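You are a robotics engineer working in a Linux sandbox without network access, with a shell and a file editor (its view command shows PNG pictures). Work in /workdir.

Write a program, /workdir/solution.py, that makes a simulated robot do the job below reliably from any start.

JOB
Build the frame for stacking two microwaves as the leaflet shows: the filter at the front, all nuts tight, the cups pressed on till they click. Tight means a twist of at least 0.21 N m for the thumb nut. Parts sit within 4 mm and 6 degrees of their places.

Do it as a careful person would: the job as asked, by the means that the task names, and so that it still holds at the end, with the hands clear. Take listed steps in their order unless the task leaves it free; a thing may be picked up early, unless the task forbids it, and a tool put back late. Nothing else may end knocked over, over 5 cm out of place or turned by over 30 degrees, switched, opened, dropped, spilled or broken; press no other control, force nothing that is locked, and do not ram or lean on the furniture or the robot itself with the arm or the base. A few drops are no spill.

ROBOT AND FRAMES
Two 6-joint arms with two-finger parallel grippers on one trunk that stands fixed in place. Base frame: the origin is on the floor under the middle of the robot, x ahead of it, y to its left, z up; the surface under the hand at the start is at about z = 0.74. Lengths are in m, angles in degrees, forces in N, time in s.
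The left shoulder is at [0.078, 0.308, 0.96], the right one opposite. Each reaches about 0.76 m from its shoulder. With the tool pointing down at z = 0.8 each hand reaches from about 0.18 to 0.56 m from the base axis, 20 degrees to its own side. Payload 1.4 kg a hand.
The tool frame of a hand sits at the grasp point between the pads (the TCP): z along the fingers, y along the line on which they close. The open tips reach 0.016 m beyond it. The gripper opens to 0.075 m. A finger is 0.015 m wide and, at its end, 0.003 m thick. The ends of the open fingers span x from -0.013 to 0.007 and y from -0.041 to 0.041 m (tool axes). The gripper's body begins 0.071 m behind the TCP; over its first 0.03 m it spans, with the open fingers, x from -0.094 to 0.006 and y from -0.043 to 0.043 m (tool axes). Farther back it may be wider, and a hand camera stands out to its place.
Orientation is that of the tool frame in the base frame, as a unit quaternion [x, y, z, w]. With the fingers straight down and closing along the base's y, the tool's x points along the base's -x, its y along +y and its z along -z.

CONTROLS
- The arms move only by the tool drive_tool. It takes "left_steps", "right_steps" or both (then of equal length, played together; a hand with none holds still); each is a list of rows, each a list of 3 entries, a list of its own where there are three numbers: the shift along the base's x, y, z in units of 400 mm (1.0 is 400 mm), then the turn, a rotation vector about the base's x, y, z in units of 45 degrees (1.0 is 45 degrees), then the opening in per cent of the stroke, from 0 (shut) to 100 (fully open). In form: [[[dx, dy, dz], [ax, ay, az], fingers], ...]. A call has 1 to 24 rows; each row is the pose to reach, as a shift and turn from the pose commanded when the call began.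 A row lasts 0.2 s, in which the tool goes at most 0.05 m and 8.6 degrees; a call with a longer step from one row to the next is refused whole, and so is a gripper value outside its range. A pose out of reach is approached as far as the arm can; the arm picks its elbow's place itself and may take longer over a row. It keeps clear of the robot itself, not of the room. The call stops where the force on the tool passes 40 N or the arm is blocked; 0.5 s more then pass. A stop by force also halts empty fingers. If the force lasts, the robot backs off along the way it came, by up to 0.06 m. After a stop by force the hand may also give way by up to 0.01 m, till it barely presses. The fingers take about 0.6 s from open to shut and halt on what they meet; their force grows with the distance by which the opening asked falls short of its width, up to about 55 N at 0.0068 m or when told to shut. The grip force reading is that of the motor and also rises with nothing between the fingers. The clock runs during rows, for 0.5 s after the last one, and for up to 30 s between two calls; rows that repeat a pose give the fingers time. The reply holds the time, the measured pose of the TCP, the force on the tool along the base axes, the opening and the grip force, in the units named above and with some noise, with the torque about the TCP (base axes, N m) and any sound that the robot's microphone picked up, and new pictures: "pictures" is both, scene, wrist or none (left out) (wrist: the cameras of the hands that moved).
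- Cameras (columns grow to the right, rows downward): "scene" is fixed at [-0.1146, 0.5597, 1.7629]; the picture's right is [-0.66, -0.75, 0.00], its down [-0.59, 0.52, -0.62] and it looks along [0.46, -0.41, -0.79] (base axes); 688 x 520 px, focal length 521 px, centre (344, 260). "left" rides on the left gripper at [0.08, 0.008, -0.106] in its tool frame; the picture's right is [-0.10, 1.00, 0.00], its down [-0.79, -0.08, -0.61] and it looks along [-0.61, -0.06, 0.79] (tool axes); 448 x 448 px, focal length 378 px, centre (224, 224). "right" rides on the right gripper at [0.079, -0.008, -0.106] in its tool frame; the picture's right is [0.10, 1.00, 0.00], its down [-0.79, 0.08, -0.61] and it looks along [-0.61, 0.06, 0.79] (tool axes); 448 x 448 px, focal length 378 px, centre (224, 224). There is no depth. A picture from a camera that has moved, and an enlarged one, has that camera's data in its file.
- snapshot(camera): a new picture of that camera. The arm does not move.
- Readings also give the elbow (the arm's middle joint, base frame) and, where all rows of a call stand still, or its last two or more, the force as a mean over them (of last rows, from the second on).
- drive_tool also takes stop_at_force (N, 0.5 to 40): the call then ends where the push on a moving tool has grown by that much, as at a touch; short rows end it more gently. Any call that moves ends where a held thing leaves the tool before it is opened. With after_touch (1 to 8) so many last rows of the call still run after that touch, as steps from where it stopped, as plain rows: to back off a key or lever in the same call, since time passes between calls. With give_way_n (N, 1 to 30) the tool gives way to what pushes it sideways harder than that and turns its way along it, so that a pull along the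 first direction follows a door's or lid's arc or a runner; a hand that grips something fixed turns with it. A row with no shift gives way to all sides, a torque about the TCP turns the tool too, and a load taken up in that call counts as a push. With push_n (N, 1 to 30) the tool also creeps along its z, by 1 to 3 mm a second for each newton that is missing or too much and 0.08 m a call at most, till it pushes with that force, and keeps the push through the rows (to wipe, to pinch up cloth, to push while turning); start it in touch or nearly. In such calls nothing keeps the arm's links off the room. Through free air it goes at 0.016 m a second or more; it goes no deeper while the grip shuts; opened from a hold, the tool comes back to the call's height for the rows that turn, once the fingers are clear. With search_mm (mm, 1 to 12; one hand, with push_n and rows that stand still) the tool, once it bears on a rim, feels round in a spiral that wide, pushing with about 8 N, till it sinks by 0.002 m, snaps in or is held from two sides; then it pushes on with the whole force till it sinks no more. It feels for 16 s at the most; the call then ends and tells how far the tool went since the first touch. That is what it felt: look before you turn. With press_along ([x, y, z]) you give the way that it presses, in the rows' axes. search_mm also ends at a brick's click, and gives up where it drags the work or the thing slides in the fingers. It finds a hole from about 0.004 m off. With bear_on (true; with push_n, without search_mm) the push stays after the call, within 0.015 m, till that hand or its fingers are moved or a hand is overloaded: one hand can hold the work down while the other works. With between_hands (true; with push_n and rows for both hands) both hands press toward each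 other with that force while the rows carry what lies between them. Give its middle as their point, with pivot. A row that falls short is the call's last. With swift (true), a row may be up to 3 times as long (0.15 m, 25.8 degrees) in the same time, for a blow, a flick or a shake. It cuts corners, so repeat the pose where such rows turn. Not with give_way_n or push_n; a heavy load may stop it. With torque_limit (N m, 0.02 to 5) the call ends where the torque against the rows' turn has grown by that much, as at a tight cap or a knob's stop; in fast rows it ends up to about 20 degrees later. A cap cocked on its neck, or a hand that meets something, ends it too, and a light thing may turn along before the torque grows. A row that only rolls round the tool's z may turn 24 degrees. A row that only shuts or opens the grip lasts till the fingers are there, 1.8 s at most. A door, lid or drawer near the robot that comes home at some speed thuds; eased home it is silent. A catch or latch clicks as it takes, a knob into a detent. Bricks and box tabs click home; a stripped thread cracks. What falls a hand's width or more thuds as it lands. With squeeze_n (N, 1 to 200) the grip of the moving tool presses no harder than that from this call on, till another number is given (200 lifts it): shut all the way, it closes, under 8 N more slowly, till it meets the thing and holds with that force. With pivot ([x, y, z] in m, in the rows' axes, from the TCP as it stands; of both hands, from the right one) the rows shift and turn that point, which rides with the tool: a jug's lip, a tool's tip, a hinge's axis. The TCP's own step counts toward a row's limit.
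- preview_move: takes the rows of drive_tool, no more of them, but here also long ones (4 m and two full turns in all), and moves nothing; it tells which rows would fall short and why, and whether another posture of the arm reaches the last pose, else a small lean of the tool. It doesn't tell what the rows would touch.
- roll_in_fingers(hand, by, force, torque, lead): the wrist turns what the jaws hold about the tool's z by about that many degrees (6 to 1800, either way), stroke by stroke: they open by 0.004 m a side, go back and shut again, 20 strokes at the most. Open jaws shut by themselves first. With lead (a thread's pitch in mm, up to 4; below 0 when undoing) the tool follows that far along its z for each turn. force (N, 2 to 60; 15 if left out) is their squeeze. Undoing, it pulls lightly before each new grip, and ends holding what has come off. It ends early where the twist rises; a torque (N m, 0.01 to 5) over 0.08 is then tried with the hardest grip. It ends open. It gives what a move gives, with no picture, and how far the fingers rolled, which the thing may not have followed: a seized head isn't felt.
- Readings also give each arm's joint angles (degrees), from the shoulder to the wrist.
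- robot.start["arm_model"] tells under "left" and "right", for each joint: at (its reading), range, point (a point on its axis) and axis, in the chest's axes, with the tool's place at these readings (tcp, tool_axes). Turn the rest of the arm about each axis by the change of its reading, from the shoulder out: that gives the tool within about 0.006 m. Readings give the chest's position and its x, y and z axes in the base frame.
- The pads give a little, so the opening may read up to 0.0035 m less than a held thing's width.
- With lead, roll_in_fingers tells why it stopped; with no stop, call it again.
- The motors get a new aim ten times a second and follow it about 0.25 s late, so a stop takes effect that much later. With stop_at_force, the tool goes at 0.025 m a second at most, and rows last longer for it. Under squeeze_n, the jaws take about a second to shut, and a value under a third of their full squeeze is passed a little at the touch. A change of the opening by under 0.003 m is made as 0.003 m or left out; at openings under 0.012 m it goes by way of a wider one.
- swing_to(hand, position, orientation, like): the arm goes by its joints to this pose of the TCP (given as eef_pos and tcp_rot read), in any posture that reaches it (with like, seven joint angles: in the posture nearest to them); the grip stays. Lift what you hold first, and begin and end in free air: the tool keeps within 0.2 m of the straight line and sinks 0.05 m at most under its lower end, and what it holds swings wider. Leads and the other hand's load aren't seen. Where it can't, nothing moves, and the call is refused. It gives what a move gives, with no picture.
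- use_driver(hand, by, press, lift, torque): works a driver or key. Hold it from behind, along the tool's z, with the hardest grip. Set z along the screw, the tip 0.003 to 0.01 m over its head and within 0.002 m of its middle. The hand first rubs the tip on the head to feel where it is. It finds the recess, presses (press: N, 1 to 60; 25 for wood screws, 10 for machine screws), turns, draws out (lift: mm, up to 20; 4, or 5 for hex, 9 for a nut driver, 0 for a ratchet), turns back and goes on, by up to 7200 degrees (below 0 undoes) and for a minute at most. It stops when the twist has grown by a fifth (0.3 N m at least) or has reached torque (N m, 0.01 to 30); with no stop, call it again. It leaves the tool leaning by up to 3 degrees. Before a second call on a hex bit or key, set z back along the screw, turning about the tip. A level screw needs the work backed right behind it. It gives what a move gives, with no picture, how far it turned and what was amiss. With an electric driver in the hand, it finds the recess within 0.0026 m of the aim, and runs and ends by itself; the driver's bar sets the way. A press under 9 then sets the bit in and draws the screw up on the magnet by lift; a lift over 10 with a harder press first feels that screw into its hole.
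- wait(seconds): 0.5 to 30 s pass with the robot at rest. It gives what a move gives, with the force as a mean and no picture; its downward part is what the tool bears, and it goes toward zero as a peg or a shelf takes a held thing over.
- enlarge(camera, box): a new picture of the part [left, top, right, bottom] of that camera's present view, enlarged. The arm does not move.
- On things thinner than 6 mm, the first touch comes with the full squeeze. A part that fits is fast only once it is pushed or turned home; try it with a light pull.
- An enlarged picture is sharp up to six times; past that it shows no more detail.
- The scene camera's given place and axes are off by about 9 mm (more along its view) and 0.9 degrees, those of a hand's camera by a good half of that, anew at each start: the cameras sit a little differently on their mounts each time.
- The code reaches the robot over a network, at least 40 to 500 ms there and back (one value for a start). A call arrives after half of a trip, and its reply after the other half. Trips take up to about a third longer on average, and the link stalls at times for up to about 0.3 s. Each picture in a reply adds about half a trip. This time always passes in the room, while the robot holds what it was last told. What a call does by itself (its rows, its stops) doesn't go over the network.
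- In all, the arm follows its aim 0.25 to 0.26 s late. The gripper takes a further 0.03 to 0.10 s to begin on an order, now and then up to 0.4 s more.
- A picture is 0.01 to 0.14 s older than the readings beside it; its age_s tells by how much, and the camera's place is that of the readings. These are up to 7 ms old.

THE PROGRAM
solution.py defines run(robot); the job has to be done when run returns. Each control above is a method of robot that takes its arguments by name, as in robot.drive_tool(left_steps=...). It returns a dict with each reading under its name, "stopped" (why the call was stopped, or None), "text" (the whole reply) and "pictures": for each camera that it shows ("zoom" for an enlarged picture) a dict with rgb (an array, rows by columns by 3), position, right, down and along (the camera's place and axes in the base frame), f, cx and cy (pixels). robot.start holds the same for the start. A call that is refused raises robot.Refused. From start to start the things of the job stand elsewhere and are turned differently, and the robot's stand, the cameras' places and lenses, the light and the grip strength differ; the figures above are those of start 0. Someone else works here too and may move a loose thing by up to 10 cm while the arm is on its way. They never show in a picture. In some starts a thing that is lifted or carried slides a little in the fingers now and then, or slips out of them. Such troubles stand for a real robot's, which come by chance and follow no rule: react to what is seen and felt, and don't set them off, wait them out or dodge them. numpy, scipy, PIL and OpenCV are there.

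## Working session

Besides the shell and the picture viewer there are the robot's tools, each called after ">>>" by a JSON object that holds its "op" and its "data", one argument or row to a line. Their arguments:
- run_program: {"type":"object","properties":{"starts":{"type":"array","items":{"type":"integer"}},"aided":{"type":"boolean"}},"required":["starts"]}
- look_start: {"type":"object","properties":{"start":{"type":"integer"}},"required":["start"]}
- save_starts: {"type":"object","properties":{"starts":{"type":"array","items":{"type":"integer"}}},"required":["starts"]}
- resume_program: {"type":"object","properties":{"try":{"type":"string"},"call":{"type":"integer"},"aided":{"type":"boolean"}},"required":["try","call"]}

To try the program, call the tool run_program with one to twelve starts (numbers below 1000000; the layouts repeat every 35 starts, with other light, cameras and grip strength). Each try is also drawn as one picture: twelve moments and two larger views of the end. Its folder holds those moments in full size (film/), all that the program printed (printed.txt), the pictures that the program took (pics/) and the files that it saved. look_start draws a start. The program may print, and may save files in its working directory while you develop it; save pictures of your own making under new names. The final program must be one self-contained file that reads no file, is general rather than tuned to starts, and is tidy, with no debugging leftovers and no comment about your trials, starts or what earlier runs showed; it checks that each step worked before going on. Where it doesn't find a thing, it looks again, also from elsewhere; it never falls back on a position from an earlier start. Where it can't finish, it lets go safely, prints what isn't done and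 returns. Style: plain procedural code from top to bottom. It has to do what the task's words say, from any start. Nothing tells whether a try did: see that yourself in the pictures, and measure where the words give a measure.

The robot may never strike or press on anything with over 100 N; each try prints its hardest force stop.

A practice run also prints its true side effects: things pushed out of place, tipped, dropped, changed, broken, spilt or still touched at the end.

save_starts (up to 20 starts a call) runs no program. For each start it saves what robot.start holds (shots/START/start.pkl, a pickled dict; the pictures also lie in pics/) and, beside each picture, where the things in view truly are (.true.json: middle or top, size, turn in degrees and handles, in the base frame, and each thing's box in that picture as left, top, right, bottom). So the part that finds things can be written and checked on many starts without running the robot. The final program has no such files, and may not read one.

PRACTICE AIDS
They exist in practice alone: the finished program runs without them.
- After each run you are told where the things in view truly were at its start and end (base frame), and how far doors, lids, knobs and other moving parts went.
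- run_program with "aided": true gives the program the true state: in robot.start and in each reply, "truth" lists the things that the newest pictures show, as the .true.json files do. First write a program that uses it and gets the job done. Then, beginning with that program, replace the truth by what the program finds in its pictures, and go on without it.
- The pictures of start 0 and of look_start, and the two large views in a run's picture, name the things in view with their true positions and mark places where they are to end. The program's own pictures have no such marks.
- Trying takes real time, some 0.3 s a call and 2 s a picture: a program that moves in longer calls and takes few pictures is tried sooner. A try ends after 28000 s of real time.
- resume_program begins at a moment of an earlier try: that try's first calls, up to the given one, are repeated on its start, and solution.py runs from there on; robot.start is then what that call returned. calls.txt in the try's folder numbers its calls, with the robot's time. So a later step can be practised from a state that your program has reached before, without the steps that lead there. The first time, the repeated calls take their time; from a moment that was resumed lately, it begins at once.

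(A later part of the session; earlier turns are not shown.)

```bash
cd /workdir; cat src/30_filter.py src/40_vision.py
```

```text
# ---------------------------------------------------------------- the filter

SIZE = 248
BODY = {}    # name: kind, parent, pose in the parent's frame, columns in the filter
ARM = {}     # hand: readings, command, error terms, what it holds
FILTER = {}  # covariance, free columns
ARM_TERMS = np.r_[[0.0] * 6, 0.045, 0.1, 0.3, 0.9, 0.16, -0.1, 0.56, [0.0] * 6]
ARM_TERMS_SPREAD = np.r_[[2.5] * 6, 0.03, 0.06, 0.25, 0.4, 0.08, 0.08, 0.15, [0.04] * 6]
POSTURE = ('q', 'rounding', 'swung')
WANDER = np.array([0.03, 0.03, 0.04, 0.05, 0.05, 0.07])


def put_body(name, kind, parent, pose, cov):
    """Enters a body, or enters it anew, knowing nothing of it but this."""
    columns = BODY[name]['columns'] if name in BODY else FILTER['free'].pop()
    BODY[name] = dict(kind=kind, parent=parent, pose=pose, columns=columns)
    FILTER['cov'][columns] = FILTER['cov'][:, columns] = 0
    FILTER['cov'][columns, columns] = cov


def forget(name):
    FILTER['free'].append(BODY.pop(name)['columns'])


def loosen(name, cov):
    columns = BODY[name]['columns']
    FILTER['cov'][columns, columns] += cov


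def weight_of(hand):
    held = ARM[hand]['held']
    return held and (SHAPE[BODY[held]['kind']]['mass'] * ARM[hand]['share'], BODY[held]['pose'][:3, 3])


def error_terms(hand, q):
    """How zero offsets, flex, backlash, the shortfall of a stretched arm and wander add to the joint readings."""
    torques, each = weight_torques(hand, q, weight_of(hand)), np.eye(6)
    backlash = np.c_[each[3] * math.tanh(torques[3] / 0.3), each[0] * ARM[hand]['swung']]
    shortfall = np.array([0, -0.488, 1, -0.512, 0, 0]) / math.tan(np.clip(q[2] - 13.8, 17, 90) * DEG) ** 2
    return np.c_[each, np.diag(torques)[:, 1:5], backlash, shortfall, each]


def joint_errors(hand, q):
    return error_terms(hand, q) @ ARM[hand]['terms']


def true_joints(hand):
    return ARM[hand]['q'] + joint_errors(hand, ARM[hand]['q'])


def true_frames(hand, q):
    return BODY[hand + ' base']['pose'] @ arm_frames(hand, q)


def locate(name):
    """A body's or hand's pose in the room, and its twist's derivative by the filter's state."""
    if name is None:
        return np.eye(4), np.zeros((6, SIZE))
    if name in SIDE:
        arm = ARM[name]
        terms = error_terms(name, arm['q'])
        frames = true_frames(name, arm['q'] + terms @ arm['terms'])
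        slope = locate(name + ' base')[1]
        slope[:, arm['columns']] = joint_twists(name, frames) @ terms * DEG
        return frames[6] @ arm['rounding'], slope
    pose, slope = locate(BODY[name]['parent'])
    pose = pose @ BODY[name]['pose']
    slope[:, BODY[name]['columns']] = adjoint(pose)
    return pose, slope


def where(name):
    if name is None or name in SIDE:
        return locate(name)[0]
    return where(BODY[name]['parent']) @ BODY[name]['pose']


def relative(name, frame):
    """A body's pose in another's frame, with the derivative of its twist in its own axes."""
    pose, slope = locate(name)
    base, base_slope = locate(frame)
    return inverse(base) @ pose, adjoint(inverse(pose)) @ (slope - base_slope)


def doubt(name, frame):
    slope = relative(name, frame)[1]
    return slope @ FILTER['cov'] @ slope.T


def correct(change):
    for body in BODY.values():
        body['pose'] = body['pose'] @ twist(change[body['columns']])
    for arm in ARM.values():
        arm['terms'] = arm['terms'] + change[arm['columns']]


def fuse(name, frame, measured, information, pull=0.0):
    """Takes in a measured pose of one body in another's frame."""
    pose, slope = relative(name, frame)
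    cross = FILTER['cov'] @ slope.T
    gain = cross @ np.linalg.inv(np.eye(6) + 1.002 * information @ slope @ cross)
    cov = FILTER['cov'] - gain @ information @ cross.T
    FILTER['cov'] = (cov + cov.T) / 2
    correct(gain @ (pull + information @ untwist(inverse(pose) @ measured)))


def adjust(prior, sightings):
    """Solves for the state from a prior (covariance, poses, arm terms) and all plate sightings at once."""
    cov, poses, terms = prior
    now = {hand: {key: arm[key] for key in POSTURE} for hand, arm in ARM.items()}
    for _ in range(3):
        normal, gradient, back = np.zeros((SIZE, SIZE)), np.zeros(SIZE), np.zeros(SIZE)
        for name, pose in poses.items():
            back[BODY[name]['columns']] = untwist(inverse(BODY[name]['pose']) @ pose)
        for hand, arm in ARM.items():
            back[arm['columns']] = terms[hand] - arm['terms']
        for hand, posture, fit in sightings:
            ARM[hand].update(posture)
            pose, slope = relative('plate', hand + ' camera')
            wander = slope[:, ARM[hand]['columns']][:, -6:] * WANDER
            slope[:, ARM[hand]['columns']][:, -6:] = 0
            blur = np.linalg.inv(np.eye(6) + fit['information'] @ wander @ wander.T)
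            normal += slope.T @ blur @ fit['information'] @ slope
            gradient += slope.T @ blur @ (fit['pull'] + fit['information'] @ untwist(inverse(pose) @ fit['pose']))
        blend = np.linalg.inv(np.eye(SIZE) + cov @ normal)
        correct(blend @ (cov @ gradient + back))
    FILTER['cov'] = (blend @ cov + cov @ blend.T) / 2
    for hand, posture in now.items():
        ARM[hand].update(posture)


def assume(name, frame, pose, cov):
    """Takes in that a body has about this pose in another's frame."""
    fuse(name, frame, pose, np.linalg.inv(cov))


def attach(name, parent):
    """Lets a body ride with another from now on."""
    pose, slope = relative(name, parent)
    step = np.eye(SIZE)
    step[BODY[name]['columns']] = slope
    FILTER['cov'] = step @ FILTER['cov'] @ step.T
    BODY[name].update(parent=parent, pose=pose)


def take_readings(reply):
    """Notes where the arms are; their wander is forgotten as the joints move on."""
    for hand, arm in ARM.items():
        q = np.array(reply[hand + '_joint angles'], float)[[0, 1, 3, 4, 5, 6]]
        read = shift(*reply[hand + '_eef_pos'])
        read[:3, :3] = Rotation.from_quat(reply[hand + '_tcp_rot']).as_matrix()
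        travel = q - arm.get('q', q)
        keep = np.exp(-np.linalg.norm(travel) / 40 - 0.05 * (np.abs(travel).max() > 0.15))
        wander = slice(arm['columns'].stop - 6, arm['columns'].stop)
        FILTER['cov'][wander] *= keep
        FILTER['cov'][:, wander] *= keep
        FILTER['cov'][wander, wander] += np.diag(WANDER ** 2 * (1 - keep ** 2))
        arm['terms'][-6:] *= keep
        arm.update(q=q, read=read, rounding=inverse(arm_frames(hand, q)[6]) @ read,
                   swung=float(np.clip(arm['swung'] + travel[0] / 0.14, -1, 1)),
                   opening=reply[hand + '_opening'], squeeze=reply[hand + '_gripper_force'],
                   force=np.array(reply[hand + '_contact_force'], float), twist=reply[hand + '_wrist_torque'][2])


def camera_pose(picture):
    pose = shift(*picture['position'])
    axes = np.array([picture['right'], picture['down'], picture['along']], float).T
    pose[:3, :3] = Rotation.from_matrix(axes).as_matrix()
    return pose


def start_filter(start):
    for table in (BODY, ARM, FILTER):
        table.clear()
    count = len(ARM_TERMS)
    FILTER.update(cov=np.zeros((SIZE, SIZE)), free=[slice(i - 6, i) for i in range(SIZE, 2 * count, -6)])
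    for hand, columns in zip(SIDE, (slice(0, count), slice(count, 2 * count))):
        FILTER['cov'][columns, columns] = np.diag(ARM_TERMS_SPREAD ** 2)
        ARM[hand] = dict(columns=columns, terms=ARM_TERMS.copy(), held=None, share=1.0, swung=0.0, grip=100.0)
        foot = shift(0.06, 0.3 * SIDE[hand], 0.96)
        to_foot = adjoint(foot)
        put_body(hand + ' base', None, None, foot @ turn(1, -0.9) @ inverse(foot),
                 to_foot @ spread(3, 3, 5, 0.5, 0.4, 0.3) @ to_foot.T)
    take_readings(start)
    for hand, arm in ARM.items():
        mount = inverse(arm['read']) @ camera_pose(start['pictures'][hand])
        put_body(hand + ' camera', None, hand, mount, spread(3, 3, 7, 0.6, 0.6, 0.6))
        arm.update(command=arm['read'], synced=False, margin=0.008)


# ---------------------------------------------------------------- fitting edges to pictures

def opponent(rgb):
    red, green, blue = np.moveaxis(rgb.astype(np.float32), 2, 0)
    return np.dstack([(red + green + blue) / 3, (red - blue) * 0.6, (red + blue - 2 * green) * 0.35])


def make_view(picture, camera):
    """Edges are found in the picture's tones, but placed in linear light, where blur does not shift them."""
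    rgb = picture['rgb']
    return dict(camera=camera, rgb=rgb, f=picture['f'], centre=np.array([picture['cx'], picture['cy']]),
                size=np.array(rgb.shape[1::-1]), tones=opponent(rgb), light=opponent(((rgb + 14.0) / 269) ** 2.4))


def project(view, points):
    """Pixels of points given in the camera's frame."""
    return points[..., :2] / np.maximum(points[..., 2:], MM) * view['f'] + view['centre']


def in_picture(view, points, border=4):
    pixels = project(view, points)
    return (points[..., 2] > 0.02) & np.all((pixels > border) & (pixels < view['size'] - border), axis=-1)


def hidden(eye, points, solids, slack=0.0):
    """Which points have a solid between them and the eye, more than the slack before them."""
    planes, starts = bundle(solids)
    near = planes[:, :3] @ eye + planes[:, 3]
    far = points @ planes[:, :3].T + planes[:, 3]
    cut = near / (near - far + 1e-12)
    enter = np.maximum.reduceat(np.where(near > 0, np.where(far > 0, 2, cut), -1), starts, axis=1)
    leave = np.minimum.reduceat(np.where((near <= 0) & (far > 0), cut, 1), starts, axis=1)
    before = 1 - slack / np.linalg.norm(points - eye, axis=1, keepdims=True)
    return np.any((enter > 0) & (enter < np.minimum(leave, before)), axis=1)


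def in_sight(view, points, name=None):
    """Which points of the room nothing known hides from the camera, the named body apart."""
    eye = where(view['camera'])[:3, 3]
    columns = BODY[view['camera']]['columns']
    grow = MM + math.sqrt(FILTER['cov'][columns, columns][0, 0])
    robot = ROBOT_SOLIDS + arm_solids('left', grow) + arm_solids('right', grow)
    seen = ~hidden(eye, points, robot)
    others = [planes for other in things() if other != name for planes in body_solids(other)]
    return seen & ~hidden(eye, points, others, 4 * MM) if others else seen


def squashing(name):
    """How the fingers deform a body: a held cup goes oval."""
    body = BODY[name]
    if body['kind'] != 'cup' or body['parent'] not in SIDE:
        return np.eye(4)
    narrow = min(1.0, ARM[body['parent']]['opening'] / 0.039)
    axes = turn(2, math.atan2(-body['pose'][1, 0], body['pose'][1, 1]) / DEG)
    return axes @ np.diag([1 + 0.2 * (1 - narrow), narrow, 1, 1]) @ axes.T


def own_samples(view, name, pose, spacing=4):
    """Visible points on a body's edges, with tangents and edge numbers; pose is in the camera's frame."""
    form, squash = SHAPE[BODY[name]['kind']], squashing(name)
    pose = pose @ squash
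    eye = np.linalg.inv(pose)[:3, 3]
    points, tangents, groups = [form['points']], [form['tangents']], [form['groups']]
    for number, (x, y, low, high, radius) in enumerate(form['rounds']):
        distance = math.hypot(eye[0] - x, eye[1] - y)
        heights = np.arange(low + 0.5 * MM, high, 0.7 * MM)
        for side in (0, 1) if distance > radius * 1.2 else ():
            angle = math.atan2(eye[1] - y, eye[0] - x) + (2 * side - 1) * math.acos(radius / distance)
            points.append(block([x + radius * math.cos(angle)], [y + radius * math.sin(angle)], heights))
            tangents.append(np.tile((0, 0, 1.0), (len(heights), 1)))
            groups.append(np.full(len(heights), 500 + 2 * number + side))
    points, tangents, groups = np.vstack(points), np.vstack(tangents), np.concatenate(groups)
    grazed = BODY[name]['kind'] in PANELS and abs(eye[1]) < 0.27 * np.linalg.norm(eye - points, axis=1)
    keep = np.flatnonzero(in_picture(view, moved(pose, points)) & ~(grazed & (groups >= 12)))
    if len(keep) > 1:
        steps = np.linalg.norm(np.diff(project(view, moved(pose, points[keep])), axis=0), axis=1)
        walked = np.cumsum(np.where(np.diff(keep) == 1, np.minimum(steps, spacing), 0))
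        keep = keep[1:][np.diff(walked // spacing, prepend=0) > 0]
    keep = keep[~hidden(eye, points[keep], [placed(planes, np.eye(4), -0.3 * MM) for planes in form['solids']])]
    keep = keep[in_sight(view, moved(where(view['camera']) @ pose, points[keep]), name)]
    return moved(squash, points[keep]), moved(squash, tangents[keep]), groups[keep]


def edge_samples(view, names, pose):
    """The samples of some bodies that move as one, in the frame of the first."""
    samples = []
    for number, name in enumerate(names):
        own = inverse(where(names[0])) @ where(name)
        points, tangents, groups = own_samples(view, name, pose @ own)
        samples.append((moved(own, points), tangents @ own[:3, :3].T, groups + 1000 * number))
    return [np.concatenate(column) for column in zip(*samples)]


def edge_geometry(view, pose, points, tangents):
    """Pixels, their edge normals, and how the pixels move along those with the body's twist and scale."""
    seen = moved(pose, points)
    pixels = project(view, seen)
    along = project(view, moved(pose, points + tangents * 1e-4)) - pixels
    normals = np.c_[along[:, 1], -along[:, 0]] / (np.linalg.norm(along, axis=1, keepdims=True) + 1e-12)
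    rate = np.c_[normals, -np.sum(normals * seen[:, :2], axis=1) / seen[:, 2]] * view['f'] / seen[:, 2:]
    rate = rate @ pose[:3, :3]
    return pixels, normals, np.c_[rate, np.cross(points, rate), np.sum(rate * points, axis=1)]


def nearest_edges(view, pixels, normals, reach):
    """How far along each normal the picture's edge lies, and how strong it is."""
    offsets = np.arange(-reach - 3, reach + 4)
    along = np.c_[-normals[:, 1], normals[:, 0]]
    grid = (pixels[:, None, None] - 0.5 + normals[:, None, None] * offsets[:, None]
            + along[:, None, None] * np.array([-1.5, -0.5, 0.5, 1.5])[:, None, None])
    grid = grid.reshape(len(pixels), -1, 2).astype(np.float32)
    strips = cv2.remap(view['light'], grid, None, cv2.INTER_LINEAR, borderMode=cv2.BORDER_REPLICATE)
    strips = strips.reshape(len(pixels), 4, len(offsets), 3).mean(axis=1)
    slopes = np.linalg.norm(gaussian_filter1d(strips, 0.8, axis=1, order=1), axis=2)
    before, middle, after = slopes[:, 2:-4], slopes[:, 3:-3], slopes[:, 4:-2]
    peaks = middle * (middle >= before) * (middle >= after) * 112 / strips[:, 3:-3, 0] ** 0.583
    best = np.argmax(peaks / (peaks + 4) * np.exp(-0.5 * (offsets[3:-3] / (0.7 * reach)) ** 2), axis=1)
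    a, b, c = (values[np.arange(len(best)), best] for values in (before, middle, after))
    fine = np.clip(0.5 * (a - c) / np.minimum(a - 2 * b + c, -1e-6), -0.6, 0.6)
    return best - reach + fine, peaks[np.arange(len(best)), best]


def edge_map(view):
    """For twelve directions of the normal and each pixel, the nearest edge pixel of that direction."""
    if 'edges' not in view:
        smooth = cv2.GaussianBlur(view['tones'], (0, 0), 1.0)
        dx, dy = cv2.Sobel(smooth, cv2.CV_32F, 1, 0), cv2.Sobel(smooth, cv2.CV_32F, 0, 1)
        edges = cv2.Canny(dx.astype(np.int16), dy.astype(np.int16), 12, 22, L2gradient=True) > 0
        angle = np.arctan2(2 * (dx * dy).sum(axis=2), (dx * dx - dy * dy).sum(axis=2)) / 2 / math.pi * 12
        maps = []
        for direction in range(12):
            own = edges & (np.abs((angle - direction + 6) % 12 - 6) < 1.1)
            labels = cv2.distanceTransformWithLabels(np.uint8(~own), cv2.DIST_L2, 3, labelType=cv2.DIST_LABEL_PIXEL)[1]
            maps.append(np.float32(np.vstack([(-999, -999), np.argwhere(own)[:, ::-1] + 0.5]))[labels])
        view.update(edges=np.array(maps), contours=np.uint8(edges))
    return view['edges']


def search_edges(view, names, pose, cov):
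    """A few good poses within a covariance of this one: many random starts are drawn to the nearest edges."""
    points, tangents, groups = edge_samples(view, names, pose)
    if len(points) < 12:
        return []
    pick = np.argsort(RANDOM.random(len(points)) * np.sqrt(np.bincount(groups)[groups]))[:120]
    points = points[pick]
    _, normals, rates = edge_geometry(view, pose, points, tangents[pick])
    rates = rates[:, :6]
    width = math.sqrt(np.trace(rates.T @ rates @ cov) / len(points))
    if width < 0.7:
        return []
    direction = np.round(np.arctan2(normals[:, 1], normals[:, 0]) / math.pi * 12).astype(int) % 12
    outer = (rates[:, :, None] * rates[:, None, :]).reshape(-1, 36)
    prior = np.linalg.inv(cov)
    count = int(np.clip(60 * width, 80, 1200))
    twists = RANDOM.normal(size=(count, 6)) @ np.linalg.cholesky(cov).T * 1.2
    scales = 2 * max(width / 2, 1) ** RANDOM.random((count, 1))
    for step in range(13):
        turned = pose[:3, :3] @ Rotation.from_rotvec(twists[:, 3:]).as_matrix()
        seen = points @ turned.transpose(0, 2, 1) + moved(pose, twists[:, :3])[:, None]
        pixels = project(view, seen)
        column, row = np.moveaxis(np.clip(pixels, 0, view['size'] - 1).astype(int), 2, 0)
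        gaps = edge_map(view)[direction, row, column] - pixels
        squares = np.sum(gaps ** 2, axis=2)
        scores = np.mean(1 / (1 + squares / (2.5 if step > 7 else 6)), axis=1)
        order = np.argsort(0.003 * np.sum((twists @ prior) * twists, axis=1) - scores)
        if step == 12:
            break
        weights = 0.3 / scales ** 2 / (1 + squares / scales ** 2) ** 2
        normal = (weights @ outer).reshape(-1, 6, 6) + 2 * prior
        gradient = (weights * np.sum(gaps * normals, axis=2)) @ rates - twists @ prior * (step > 3)
        twists = twists + np.linalg.solve(normal, gradient[:, :, None])[:, :, 0]
        scales = np.maximum(scales * 0.7, 1.5)
        if step in (3, 5, 7):
            twists, scales = twists[order[:len(order) // 3 + 8]], scales[order[:len(order) // 3 + 8]]
    best = []
    for six in twists[order]:
        if all(np.abs(rates @ (six - other)).max() > 2.5 for other in best):
            best.append(six)
    return [pose @ twist(six) for six in best[:3]]


def fit_edges(view, names, pose, expected, cov):
    """Refines a pose in the camera's frame; gives it with the picture's information and its support."""
    prior = np.linalg.inv(cov)
    size = SHAPE[BODY[names[0]]['kind']]['size']
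    points, tangents, groups = edge_samples(view, names, pose)
    if len(points) < 12:
        return None
    member = groups[:, None] == np.unique(groups)
    unsure = np.where(np.unique(groups) >= 500, 0.4 * MM, 0.1 * MM)
    for reach, tolerance in ((4, 1.5), (3, 1.0), (2, 0.7)):
        pixels, normals, rates = edge_geometry(view, pose, points, tangents)
        gaps, strength = nearest_edges(view, pixels, normals, reach)
        bias = 0.2 ** 2 + (unsure * view['f'] / np.linalg.norm(moved(pose, points), axis=1).mean()) ** 2
        offset = untwist(inverse(expected) @ pose)
        step = np.zeros(6)
        for _ in range(3):
            left = gaps - rates[:, :6] @ step
            weights = (strength > 1.2) / (0.25 ** 2 + (1.5 / (strength + 1e-3)) ** 2) / (1 + (left / tolerance) ** 2) ** 2
            table = np.c_[rates, gaps]
            shared = (member * weights[:, None]).T @ table
            normal = (table.T * weights) @ table - (shared.T / (1 / bias + weights @ member)) @ shared
            normal -= np.outer(normal[:, 6], normal[6]) / (normal[6, 6] + (size / (0.3 * MM)) ** 2)
            information, pull = normal[:6, :6], normal[:6, 7] + normal[:6, :6] @ offset
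            step = np.linalg.solve(information + prior, pull) - offset
        pose = pose @ twist(step)
    left = gaps - rates[:, :6] @ step
    good = (strength > 1.5) & (np.abs(left) < 0.8 + member @ np.sqrt(bias))
    blur = np.linalg.inv(np.eye(6) + information @ spread(0.08, 0.08, 0.08, *[0.15 * MM / size / DEG] * 3))
    offset = offset + step
    return dict(pose=pose, information=blur @ information, pull=blur @ (pull - information @ offset),
                support=good.mean(), count=len(good),
                surprise=math.sqrt(offset @ prior @ offset),
                dbg=(pixels + normals * gaps[:, None], good, points, groups, left, strength, normals))  #dbg


def match(view, name, guesses=(), around=None, riders=()):
    """Fits a body, with its riders, where it is expected or else around each of some guesses at its pose in the room."""
    camera = where(view['camera'])
    expected = inverse(camera) @ where(name)
    cov = doubt(name, view['camera']) + spread(0.05, 0.05, 0.05, 0.02, 0.02, 0.02)
    starts = []
    for pose in [inverse(camera) @ guess for guess in guesses] or [expected]:
        starts += [pose] + search_edges(view, [name, *riders], pose, around if guesses else cov)
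    fits = [fit_edges(view, [name, *riders], pose, expected, cov) for pose in starts]
    return max(filter(None, fits), key=lambda fit: fit['support'] - 0.002 * fit['surprise'] ** 2, default=None)


def sight(view, name, guesses=(), around=None, support=0.5):
    """Measures a body in a picture: True if it is found, False if not, None if it is out of view."""
    fit = match(view, name, guesses, around)
    found = fit and bool(fit['support'] >= support and fit['surprise'] < 6)
    dbg_sight(view, name, fit, found)  #dbg
    if found:
        fuse(name, view['camera'], fit['pose'], fit['information'], fit['pull'])
    return found


def colour_mask(view, colour):
    """Where the picture shows a colour, with the holes in coloured things filled."""
    if colour not in view:
        red, green, blue = np.moveaxis(cv2.GaussianBlur(view['rgb'].astype(np.float32), (0, 0), 0.8) + 4, 2, 0)
        masks = dict(red=(red > 2.1 * green) & (red > 2.1 * blue) & (green < 1.35 * blue) & (red > 50),
                     blue=(blue > 1.45 * red) & (blue > 1.2 * green) & (blue > 24),
                     orange=(red > 0.97 * green) & (green > 1.44 * blue) & (red > 50),
                     black=np.maximum(red, np.maximum(green, blue)) < max(62, 0.48 * np.median(red[:len(red) // 3])))
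        mask = cv2.morphologyEx(np.uint8(masks[colour]), cv2.MORPH_CLOSE, np.ones((5, 5), np.uint8))
        if colour != 'black':
            cv2.drawContours(mask, cv2.findContours(mask, cv2.RETR_EXTERNAL, cv2.CHAIN_APPROX_SIMPLE)[0], -1, 1, -1)
        view[colour] = np.float32(mask)
    return view[colour]


def on_level(view, pixels, height):
    """The points of a level plane that some pixels show."""
    camera = where(view['camera'])
    pixels = np.atleast_2d(pixels)
    rays = np.c_[(pixels - view['centre']) / view['f'], np.ones(len(pixels))] @ camera[:3, :3].T
    return camera[:3, 3] + rays * (height - camera[2, 3]) / np.minimum(rays[:, 2:], -1e-3)
```

```bash
cd /workdir; cat src/50_motion.py src/60_survey.py
```

```text
# ---------------------------------------------------------------- moving the arms

FRICTION = np.array([0.3, 0.6, 0.5, 0.35, 0.35, 0.3])  # by how much each joint trails its command
STIFFNESS = np.array([80, 80, 80, 10, 10, 10]) * DEG
LEVER = np.array([0.5, 0.5, 0.4, 0.28, 0.22, 0.15]) * DEG
OWN_BODY = bundle(ROBOT_SOLIDS)
UP = np.array([0, 0, 1.0])
SOUNDS = []
MISSED = {}  # kind: where a part was when it fell, or where it was looked for in vain


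class Setback(Exception):
    """A step did not work out."""


def lost(name, how):
    """Gives up a part that is not where it should be; the setback to raise."""
    kind = BODY[name]['kind']
    MISSED[kind] = where(name)
    if BODY[name]['parent'] in SIDE:
        ARM[BODY[name]['parent']]['held'] = None
    forget(name)
    return Setback('a %s %s' % (kind, how))


def call(robot, control, **arguments):
    try:
        reply = getattr(robot, control)(**arguments)
    except robot.Refused as refusal:
        raise Setback('%s was refused: %s' % (control, refusal))
    if 'left_eef_pos' in reply:
        take_readings(reply)
    SOUNDS.extend(line for line in reply['text'].splitlines() if line.startswith('heard'))
    dbg_call(control, arguments, reply)  #dbg
    return reply


def send(robot, hand, poses, hold=0, pictures='none', **options):
    """Plays commanded tool poses, with the hand's present grip."""
    arm, poses = ARM[hand], list(poses) + [poses[-1]] * hold
    for first in range(0, len(poses), 24):
        before, some = arm['command'], poses[first:first + 24]
        options[hand + '_steps'] = [[((pose[:3, 3] - before[:3, 3]) / 0.4).tolist(),
                                     (untwist(pose @ inverse(before))[3:] / (45 * DEG)).tolist(), arm['grip']] for pose in some]
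        reply = call(robot, 'drive_tool', pictures=pictures, **options)
        arm['command'] = some[-1]
        if reply['stopped'] or 'out of reach' in reply['text']:
            arm.update(command=arm['read'], synced=False)
            break
    if arm['held'] and (arm['opening'] < 1.2 * MM or 'left the tool' in (reply['stopped'] or '')):
        raise lost(arm['held'], 'slipped out of the fingers')
    return reply


def snapshot(robot, hand):
    """A picture by a hand's camera, with fresh readings, taken at rest."""
    return make_view(send(robot, hand, [ARM[hand]['command']], pictures='wrist')['pictures'][hand], hand + ' camera')


def synchronise(robot, hand):
    """Makes the commanded pose known again after a stop; the tool must be in free air."""
    arm = ARM[hand]
    if not arm['synced']:
        arm['synced'] = True
        call(robot, 'swing_to', hand=hand, position=arm['command'][:3, 3].tolist(),
             orientation=Rotation.from_matrix(arm['command'][:3, :3]).as_quat().tolist())


def solve(hand, tool):
    """True joint angles for a tool pose in the room, or None."""
    return arm_joints(hand, inverse(BODY[hand + ' base']['pose']) @ tool)


def as_read(hand, q):
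    read = q
    for _ in range(4):
        read = q - joint_errors(hand, read)
    return read


def joint_room(hand, q):
    """Degrees left to the nearest joint limit."""
    if q is None:
        return -99.0
    q = q - ARM[hand]['terms'][:6]
    return min((q - USABLE_LOW).min(), (HIGH - q).min())


def fixtures(hand, ignore=(), floor=0.04):
    """The solids that a hand must keep clear of; the floor stands for all that may lie on the table unseen."""
    solids = [placed(TABLE_SOLID, shift(z=floor)), placed(LEAFLET_SOLID, where('plate'))] + ROBOT_SOLIDS
    for name in things():
        if name not in ignore and BODY[name]['parent'] != hand:
            solids += body_solids(name)
    return solids


def obstacles(hand):
    return bundle(fixtures(hand) + arm_solids(OTHER[hand]))


def tool_balls(opening, load=None):
    """Balls that fill the gripper, and the load (kind, pose in the tool frame) if there is one."""
    finger = FINGER_BALLS + (0, opening / 2, 0, 0)
    racks = [(x, s * (opening / 2 + 0.015), -0.066, 0.012) for x in (-0.085, -0.05, -0.012) for s in (1, -1)]
    balls = [finger, finger * (1, -1, 1, 1), racks, TOOL_BALLS]
    if load:
        own = SHAPE[load[0]]['balls']
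        balls.append(np.c_[moved(load[1], own[:, :3]), own[:, 3]])
    return np.vstack(balls)


def load_of(hand):
    held = ARM[hand]['held']
    return held and (BODY[held]['kind'], BODY[held]['pose'])


def gap(scene, centres, radii):
    planes, starts = scene
    depths = np.maximum.reduceat(planes[:, :3] @ centres.T + planes[:, 3:], starts, axis=0)
    return (depths.min(axis=0) - radii).min()


def clearance(hand, q, scene, balls):
    """The room round an arm, or what is left of the margin that its controller keeps from the robot's body."""
    frames = true_frames(hand, q)
    parts = [(frames[6], balls), (frames[2], LINK_BALLS[2]), (frames[3], LINK_BALLS[3])]
    room = gap(scene, np.vstack([moved(frame, own[:, :3]) for frame, own in parts]),
               np.concatenate([own[:, 3] for _, own in parts]))
    if frames[6, 0, 3] > 0.38 or room < 0:
        return room
    read = arm_frames(hand, q - joint_errors(hand, q))[6]
    return min(room, gap(OWN_BODY, moved(read, balls[:, :3]), balls[:, 3]) - ARM[hand]['margin'])


def travel(a, b):
    """Roughly how far some part of the arm goes between two postures, in metres."""
    return np.linalg.norm((b - a) * LEVER)


def plan(hand, goal, margin=0.025):
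    """Postures by way of which the arm gets to the goal with room to spare, or None."""
    scene, balls = obstacles(hand), tool_balls(max(ARM[hand]['opening'], ARM[hand]['grip'] * 0.75 * MM), load_of(hand))
    start = true_joints(hand)
    ends = [(q, clearance(hand, q, scene, balls) - MM) for q in (start, goal)]

    def free(a, b):
        for share in RANDOM.permutation(np.linspace(0, 1, int(travel(a, b) / 0.015) + 2)):
            q = a + (b - a) * share
            if clearance(hand, q, scene, balls) < min([margin] + [room + 0.1 * travel(q, end) for end, room in ends]):
                return False
        return True

    if free(start, goal):
        return [goal]
    for scatter in (6, 12, 20, 35):
        ways = []
        for _ in range(60):
            offset = (RANDOM.normal(size=6) * (0.5, 0.7, 0.7, 1, 0.5, 0.5) - (0, 0.7, 0.3, 0, 0, 0)) * scatter
            shares = RANDOM.uniform(0, 1, 1) if RANDOM.random() < 0.4 else RANDOM.uniform(0, 0.2, 2) * (1, -1) + (0, 1)
            ways.append([start] + [np.clip(start + (goal - start) * share + offset, USABLE_LOW + 5, HIGH - 5)
                                   for share in shares] + [goal])
        for way in sorted(ways, key=lambda way: sum(map(travel, way[:-1], way[1:]))):
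            if all(map(free, way[:-1], way[1:])):
                return way[1:]
    return None


def rows_to(hand, before, after, pace):
    """Commanded poses from one commanded posture to another, at a share of the top speed."""
    count = 1
    while True:
        poses = [arm_frames(hand, before + (after - before) * i / count)[6] for i in range(count + 1)]
        worst = max(max(np.linalg.norm(a[:3, 3] - b[:3, 3]) / 0.048, angle_between(a, b) / 8.3)
                    for a, b in zip(poses[:-1], poses[1:])) / pace
        if worst <= 1:
            return poses[1:]
        count = int(math.ceil(count * worst))


def sag(hand, q):
    """What has to be added to the joints' commands to bear the load."""
    return (weight_torques(hand, q) - weight_torques(hand, q, weight_of(hand))) / STIFFNESS


def bearing(hand, point, force):
    """What has to be added to the joints' commands for a point of the tool to bear on something with a force."""
    frames = true_frames(hand, true_joints(hand))
    return np.r_[force, np.cross(moved(frames[6], point), force)] @ joint_twists(hand, frames) / STIFFNESS


def commands(hand, postures, pace, extras=None):
    """Commanded poses that lead the arm through true postures, ahead of it by what its joints trail and by some extras."""
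    arm = ARM[hand]
    postures = [as_read(hand, q) for q in [solve(hand, where(hand))] + postures]
    before, poses = arm_joints(hand, arm['command']), []
    ahead, turned = before - postures[0] - sag(hand, postures[0]), postures[0]
    for q, extra in zip(postures[1:], extras or [0.0] * len(postures)):
        moving = np.abs(q - turned) * LEVER > 0.15 * MM
        ahead = np.where(moving, np.sign(q - turned) * FRICTION, ahead)
        turned = np.where(moving, q, turned)
        after = np.clip(q + ahead + sag(hand, q) + extra, LOW, HIGH)
        poses += rows_to(hand, before, after, pace)
        before = after
    return poses


def go(robot, hand, q):
    way, load = plan(hand, q), load_of(hand)
    if way:
        synchronise(robot, hand)
        reply = send(robot, hand, commands(hand, way, 0.4 if load and load[0] not in COLOUR else 1.0), 1)
        if reply['stopped']:
            raise Setback('the %s arm was stopped on its way' % hand)
    return bool(way)


def line(start, goal, step):
    """Poses along the straight way to a goal."""
    count = int(max(np.linalg.norm(goal[:3, 3] - start[:3, 3]), angle_between(start, goal) * 0.004) / step) + 1
    return [between(start, goal, (i + 1) / count) for i in range(count)]


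def postures_for(hand, tools):
    postures = [solve(hand, tool) for tool in tools]
    if min(joint_room(hand, q) for q in postures) < -2:
        raise Setback('a pose is out of reach')
    return postures


def glide(robot, hand, goal, step=0.02, hold=1):
    return send(robot, hand, commands(hand, postures_for(hand, line(where(hand), goal, step)), 1.0), hold)


def miss(hand, goal, points):
    """How far some points of the tool are from where the goal has them."""
    return moved(where(hand), points) - moved(goal, points)


def nudge(robot, hand, steps, hold=1, **options):
    """Moves the command by some shifts, each counted from where it is now."""
    return send(robot, hand, [shift(*step) @ ARM[hand]['command'] for step in steps], hold, **options)


def sink(robot, hand, depth):
    """Lowers the command slowly."""
    nudge(robot, hand, [(0, 0, -step) for step in np.linspace(0, depth, 6)[1:]])


def hover(robot, hand, goal, points, near, tries=4, back=UP):
    """Brings some points of the tool to their goals, coming the same way each time so that friction acts alike."""
    arm = ARM[hand]
    centre = moved(goal, np.mean(points, axis=0))
    for attempt in range(tries):
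        off = miss(hand, goal, points)
        dbg_hover(hand, goal, off)  #dbg
        if np.linalg.norm(off * (1, 1, 0.3), axis=1).max() < near * (1 + attempt / 5) and angle_between(where(hand), goal) < 1.5:
            return True
        error = untwist(shift(*-centre) @ where(hand) @ inverse(goal) @ shift(*centre))
        gain = 0.9 if np.abs(off).max() > 5 * MM else np.array([0.65, 0.65, 0.45, 0.5, 0.5, 0.5])
        aim = shift(*centre) @ twist(-gain * error) @ shift(*-centre) @ arm['command']
        way = [shift(*back * away * MM) @ aim for away in (15, 15, 11, 7, 4, 2, 0)]
        send(robot, hand, line(arm['command'], way[0], 0.01) + way[1:], 1)
    return False


def press(robot, hand, point, force, pace=0.3):
    """Sets the joints' commands off their readings so that a point of the tool bears on something with a force."""
    arm = ARM[hand]
    before = arm_joints(hand, arm['command'])
    after = np.clip(arm_joints(hand, arm['read']) + bearing(hand, point, force) + sag(hand, arm['q']), LOW, HIGH)
    return send(robot, hand, rows_to(hand, before, after, min(pace, travel(before, after) * 8 + 0.01)), 1)


def relax(robot, hand):
    """Takes the push out of an arm that touches something."""
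    press(robot, hand, (0, 0, 0), np.zeros(3))


def want_opening(hand, opening):
    """Sets the opening that the next rows ask for."""
    ARM[hand]['grip'] = float(np.clip(opening / 0.075 * 100, 0, 100))


def set_grip(robot, hand, opening, hold=0, **options):
    want_opening(hand, opening)
    return send(robot, hand, [ARM[hand]['command']], hold, **options)


def viewing_pose(hand, target, distance, attitude):
    """The tool pose with this attitude that shows the target above the fingers in the picture."""
    ray = np.array([0, -0.2, 1]) / math.hypot(0.2, 1)
    offset = moved(attitude @ BODY[hand + ' camera']['pose'], ray * distance)
    return shift(*(np.array(target) - offset)) @ attitude


def look(robot, hand, target, distance, yaw, tilt, side=0.0, name=None):
    """A picture of a point, from the reachable place with a clear view that is most like the one asked for."""
    scene, balls = obstacles(hand), tool_balls(ARM[hand]['opening'], load_of(hand))
    screens = ROBOT_SOLIDS + arm_solids(OTHER[hand]) + [
        planes for other in things() if other not in (name, ARM[hand]['held']) for planes in body_solids(other)]
    changes = block(range(-120, 121, 15), range(-48, 49, 8), (0, -0.15, 0.15, 0.3, 0.6, 1.0))
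    for more_yaw, more_tilt, farther in changes[np.argsort(np.sum((changes / (30, 12, 0.15)) ** 2, axis=1))]:
        tool = viewing_pose(hand, target, distance * (1 + farther), pointing(yaw + more_yaw, tilt + more_tilt, side))
        q = solve(hand, tool)
        if joint_room(hand, q) < 4 or clearance(hand, q, scene, balls) < 0.025:
            continue
        eye = (tool @ BODY[hand + ' camera']['pose'])[:3, 3]
        if not hidden(eye, np.array([target], float), screens, 0.025)[0] and go(robot, hand, q):
            return snapshot(robot, hand)
    return None


# ---------------------------------------------------------------- finding the plate and calibrating

PARK = np.array([-35.0, -15, 95, 75, 90, 0])
# Point of the plate, distance, yaw, tilt and sideways tilt of the left hand's views of it.
PLATE_VIEWS = [((-0.09, 0.03), 0.36, -50, -10, 0), ((-0.1, 0.17), 0.27, -10, -20, 0), ((-0.1, 0.15), 0.3, -100, -15, 0),
               ((0.1, 0.18), 0.3, -50, 0, 0), ((0.12, 0.2), 0.28, 15, 15, 0), ((0.1, 0.2), 0.3, -10, 0, 25),
               ((-0.09, 0.17), 0.27, 45, -10, 0), ((0.0, 0.15), 0.33, -20, 0, -25), ((-0.1, -0.12), 0.33, -75, 20, 0)]


def park(robot, hand):
    if travel(true_joints(hand), PARK) > 0.05:
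        go(robot, hand, PARK)


def label_in(view):
    """The plate's pose in the room as its red label gives it, or None."""
    mask = cv2.morphologyEx(np.uint8(colour_mask(view, 'red')), cv2.MORPH_CLOSE, np.ones((9, 9), np.uint8))
    for contour in cv2.findContours(mask, cv2.RETR_EXTERNAL, cv2.CHAIN_APPROX_NONE)[0]:
        points = on_level(view, contour[:, 0] + 0.5, TABLE + 3 * MM)
        (x, y), (narrow, wide), angle = cv2.minAreaRect(np.float32(points[:, :2]))
        if narrow > wide:
            narrow, wide, angle = wide, narrow, angle + 90
        if 0.03 < narrow < 0.055 and 0.115 < wide < 0.17:
            return shift(x, y, TABLE) @ turn(2, (angle + 90) % 180 - 90) @ shift(0.09)
    return None


def calibrate(robot):
    """Finds the plate, and the errors of both arms and cameras from views of it."""
    put_body('plate', 'plate', None, shift(0.43, 0, TABLE), spread(80, 80, 0.01, 0.001, 0.001, 10))
    prior = (FILTER['cov'].copy(), {name: body['pose'] for name, body in BODY.items()},
             {hand: arm['terms'].copy() for hand, arm in ARM.items()})
    sightings = []

    def note(hand, fit):
        sightings.append((hand, {key: ARM[hand][key] for key in POSTURE}, fit))
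        adjust(prior, sightings)

    for hand, s in SIDE.items():
        park(robot, OTHER[hand])
        for x, y in ((0.34, 0), (0.3, 0.12), (0.3, -0.12), (0.42, 0.1), (0.42, -0.1)):
            target = moved(where('plate'), (-0.09, 0, 0)) if sightings else (x, y, TABLE)
            view = look(robot, hand, target, 0.36, -50 * s, -10)
            pose = view and label_in(view)
            if pose is not None:
                label = adjoint(shift(-0.09))
                note(hand, dict(pose=inverse(where(view['camera'])) @ pose, pull=np.zeros(6),
                                information=np.linalg.inv(label @ spread(4, 4, 15, 30, 30, 2.5) @ label.T)))
                break
        if not sightings:
            raise Setback('the plate is not to be seen')
        seen = 0
        for number, ((x, y), distance, yaw, tilt, side) in enumerate(PLATE_VIEWS * 2):
            if number:
                view = look(robot, hand, moved(where('plate'), (x, s * y, 0.01)), distance, s * yaw, tilt, s * side)
            fit = view and match(view, 'plate')
            dbg_sight(view, 'plate', fit, fit and fit['support'] > 0.78)  #dbg
            if fit and fit['support'] > 0.78:
                note(hand, fit)
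                seen += 1
            if seen >= 7 and number >= len(PLATE_VIEWS) - 1:
                break
        if seen < 4:
            raise Setback('the %s hand cannot make out the plate' % hand)


# ---------------------------------------------------------------- looking over the table

# Point beside the plate, yaw and tilt of the left hand's views of its side of the table.
TABLE_VIEWS = [((-0.2, 0.38), 25, -20), ((-0.2, 0.62), 40, -20), ((0.02, 0.62), 30, -20), ((0.0, 0.4), 80, 0),
               ((0.22, 0.52), 15, -10), ((0.22, 0.28), 0, -10), ((0.22, 0.1), -15, 0), ((-0.22, 0.1), -100, -10)]
# Where to begin the search for a long part: its place beside the plate, and the reach of the search.
LONG_PARTS = {'rail': (shift(0, 0.32), (0.22, 0.08, 25)), 'short vent': (shift(0, 0.075), (0.08, 0.02, 6)),
              'long vent': (shift(0.23) @ turn(2, 90), (0.2, 0.08, 25)),
              'filter': (shift(-0.22) @ turn(2, 90), (0.2, 0.08, 25))}


def views_of_table(robot, hand, scatter=0.0):
    """Pictures of one side of the table, one after the other, from places that scatter by so much."""
    s = SIDE[hand]
    park(robot, OTHER[hand])
    for (x, y), yaw, tilt in TABLE_VIEWS:
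        dx, dy, more_yaw = RANDOM.normal(0, (1, 1, 400)) * scatter
        view = look(robot, hand, moved(where('plate'), (x + dx, s * y + dy, 0)), 0.42, s * yaw + more_yaw, tilt)
        if view:
            review(view)
            yield view


def enter_long(evidence, kind, near, reach, rests):
    """Enters the long part of this kind that the evidence shows near a place; gives its name or None."""
    near = shift(near[0, 3], near[1, 3], TABLE) @ turn(2, math.atan2(near[1, 0], near[0, 0]) / DEG)
    score, pose = max((long_guess(evidence, kind, rest, near, reach) for rest in rests), key=lambda guess: guess[0])
    dbg_log('long', kind, score, None if pose is None else pose[:3, 3])  #dbg
    if score < 0.08:
        return None
    name = new_name(kind)
    put_body(name, kind, None, pose, spread(6, 3, 3, 2, 0.7, 1))
    return name


def survey(robot):
    """Finds the parts that lie round the plate."""
    evidence = [evidence_in(view) for hand in ('right', 'left') for view in views_of_table(robot, hand)]
    for s in (1, -1):
        place, reach = LONG_PARTS['rail']
        rail = enter_long(evidence, 'rail', where('plate') @ shift(y=s * place[1, 3]), reach, RESTS['rail'][:1])
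        if rail:
            place, reach = LONG_PARTS['short vent']
            enter_long(evidence, 'short vent', where(rail) @ shift(y=s * place[1, 3]), reach, PANEL_RESTS[:1])
    for kind in ('long vent', 'filter'):
        place, reach = LONG_PARTS[kind]
        enter_long(evidence, kind, where('plate') @ place, reach, PANEL_RESTS[:1])


def look_from_shoulder(robot, hand, point, distance, name=None, more_yaw=0.0):
    """A picture of a point from the side on which the hand's shoulder lies."""
    x, y = point[0] - 0.06, point[1] - 0.3 * SIDE[hand]
    tilt = float(np.clip((math.hypot(x, y) - 0.5) * 100, -20, 20))
    return look(robot, hand, point, distance, math.atan2(y, x) / DEG + more_yaw, tilt, name=name)


def search_long(robot, kind, near, reach):
    """Looks for a long part round a place from several sides; gives its name or None."""
    evidence = []
    for hand in SIDE:
        if SIDE[hand] * near[1, 3] > -0.2:
            park(robot, OTHER[hand])
            for along, more_yaw in ((-0.3, -30), (0.3, 30), (0, 0)):
                point = moved(near, (along * SHAPE[kind]['size'], 0, 0))
                view = look_from_shoulder(robot, hand, (*point[:2], TABLE), 0.42, more_yaw=more_yaw)
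                if view:
                    evidence.append(evidence_in(view))
    return enter_long(evidence, kind, near, reach, RESTS[kind])
```

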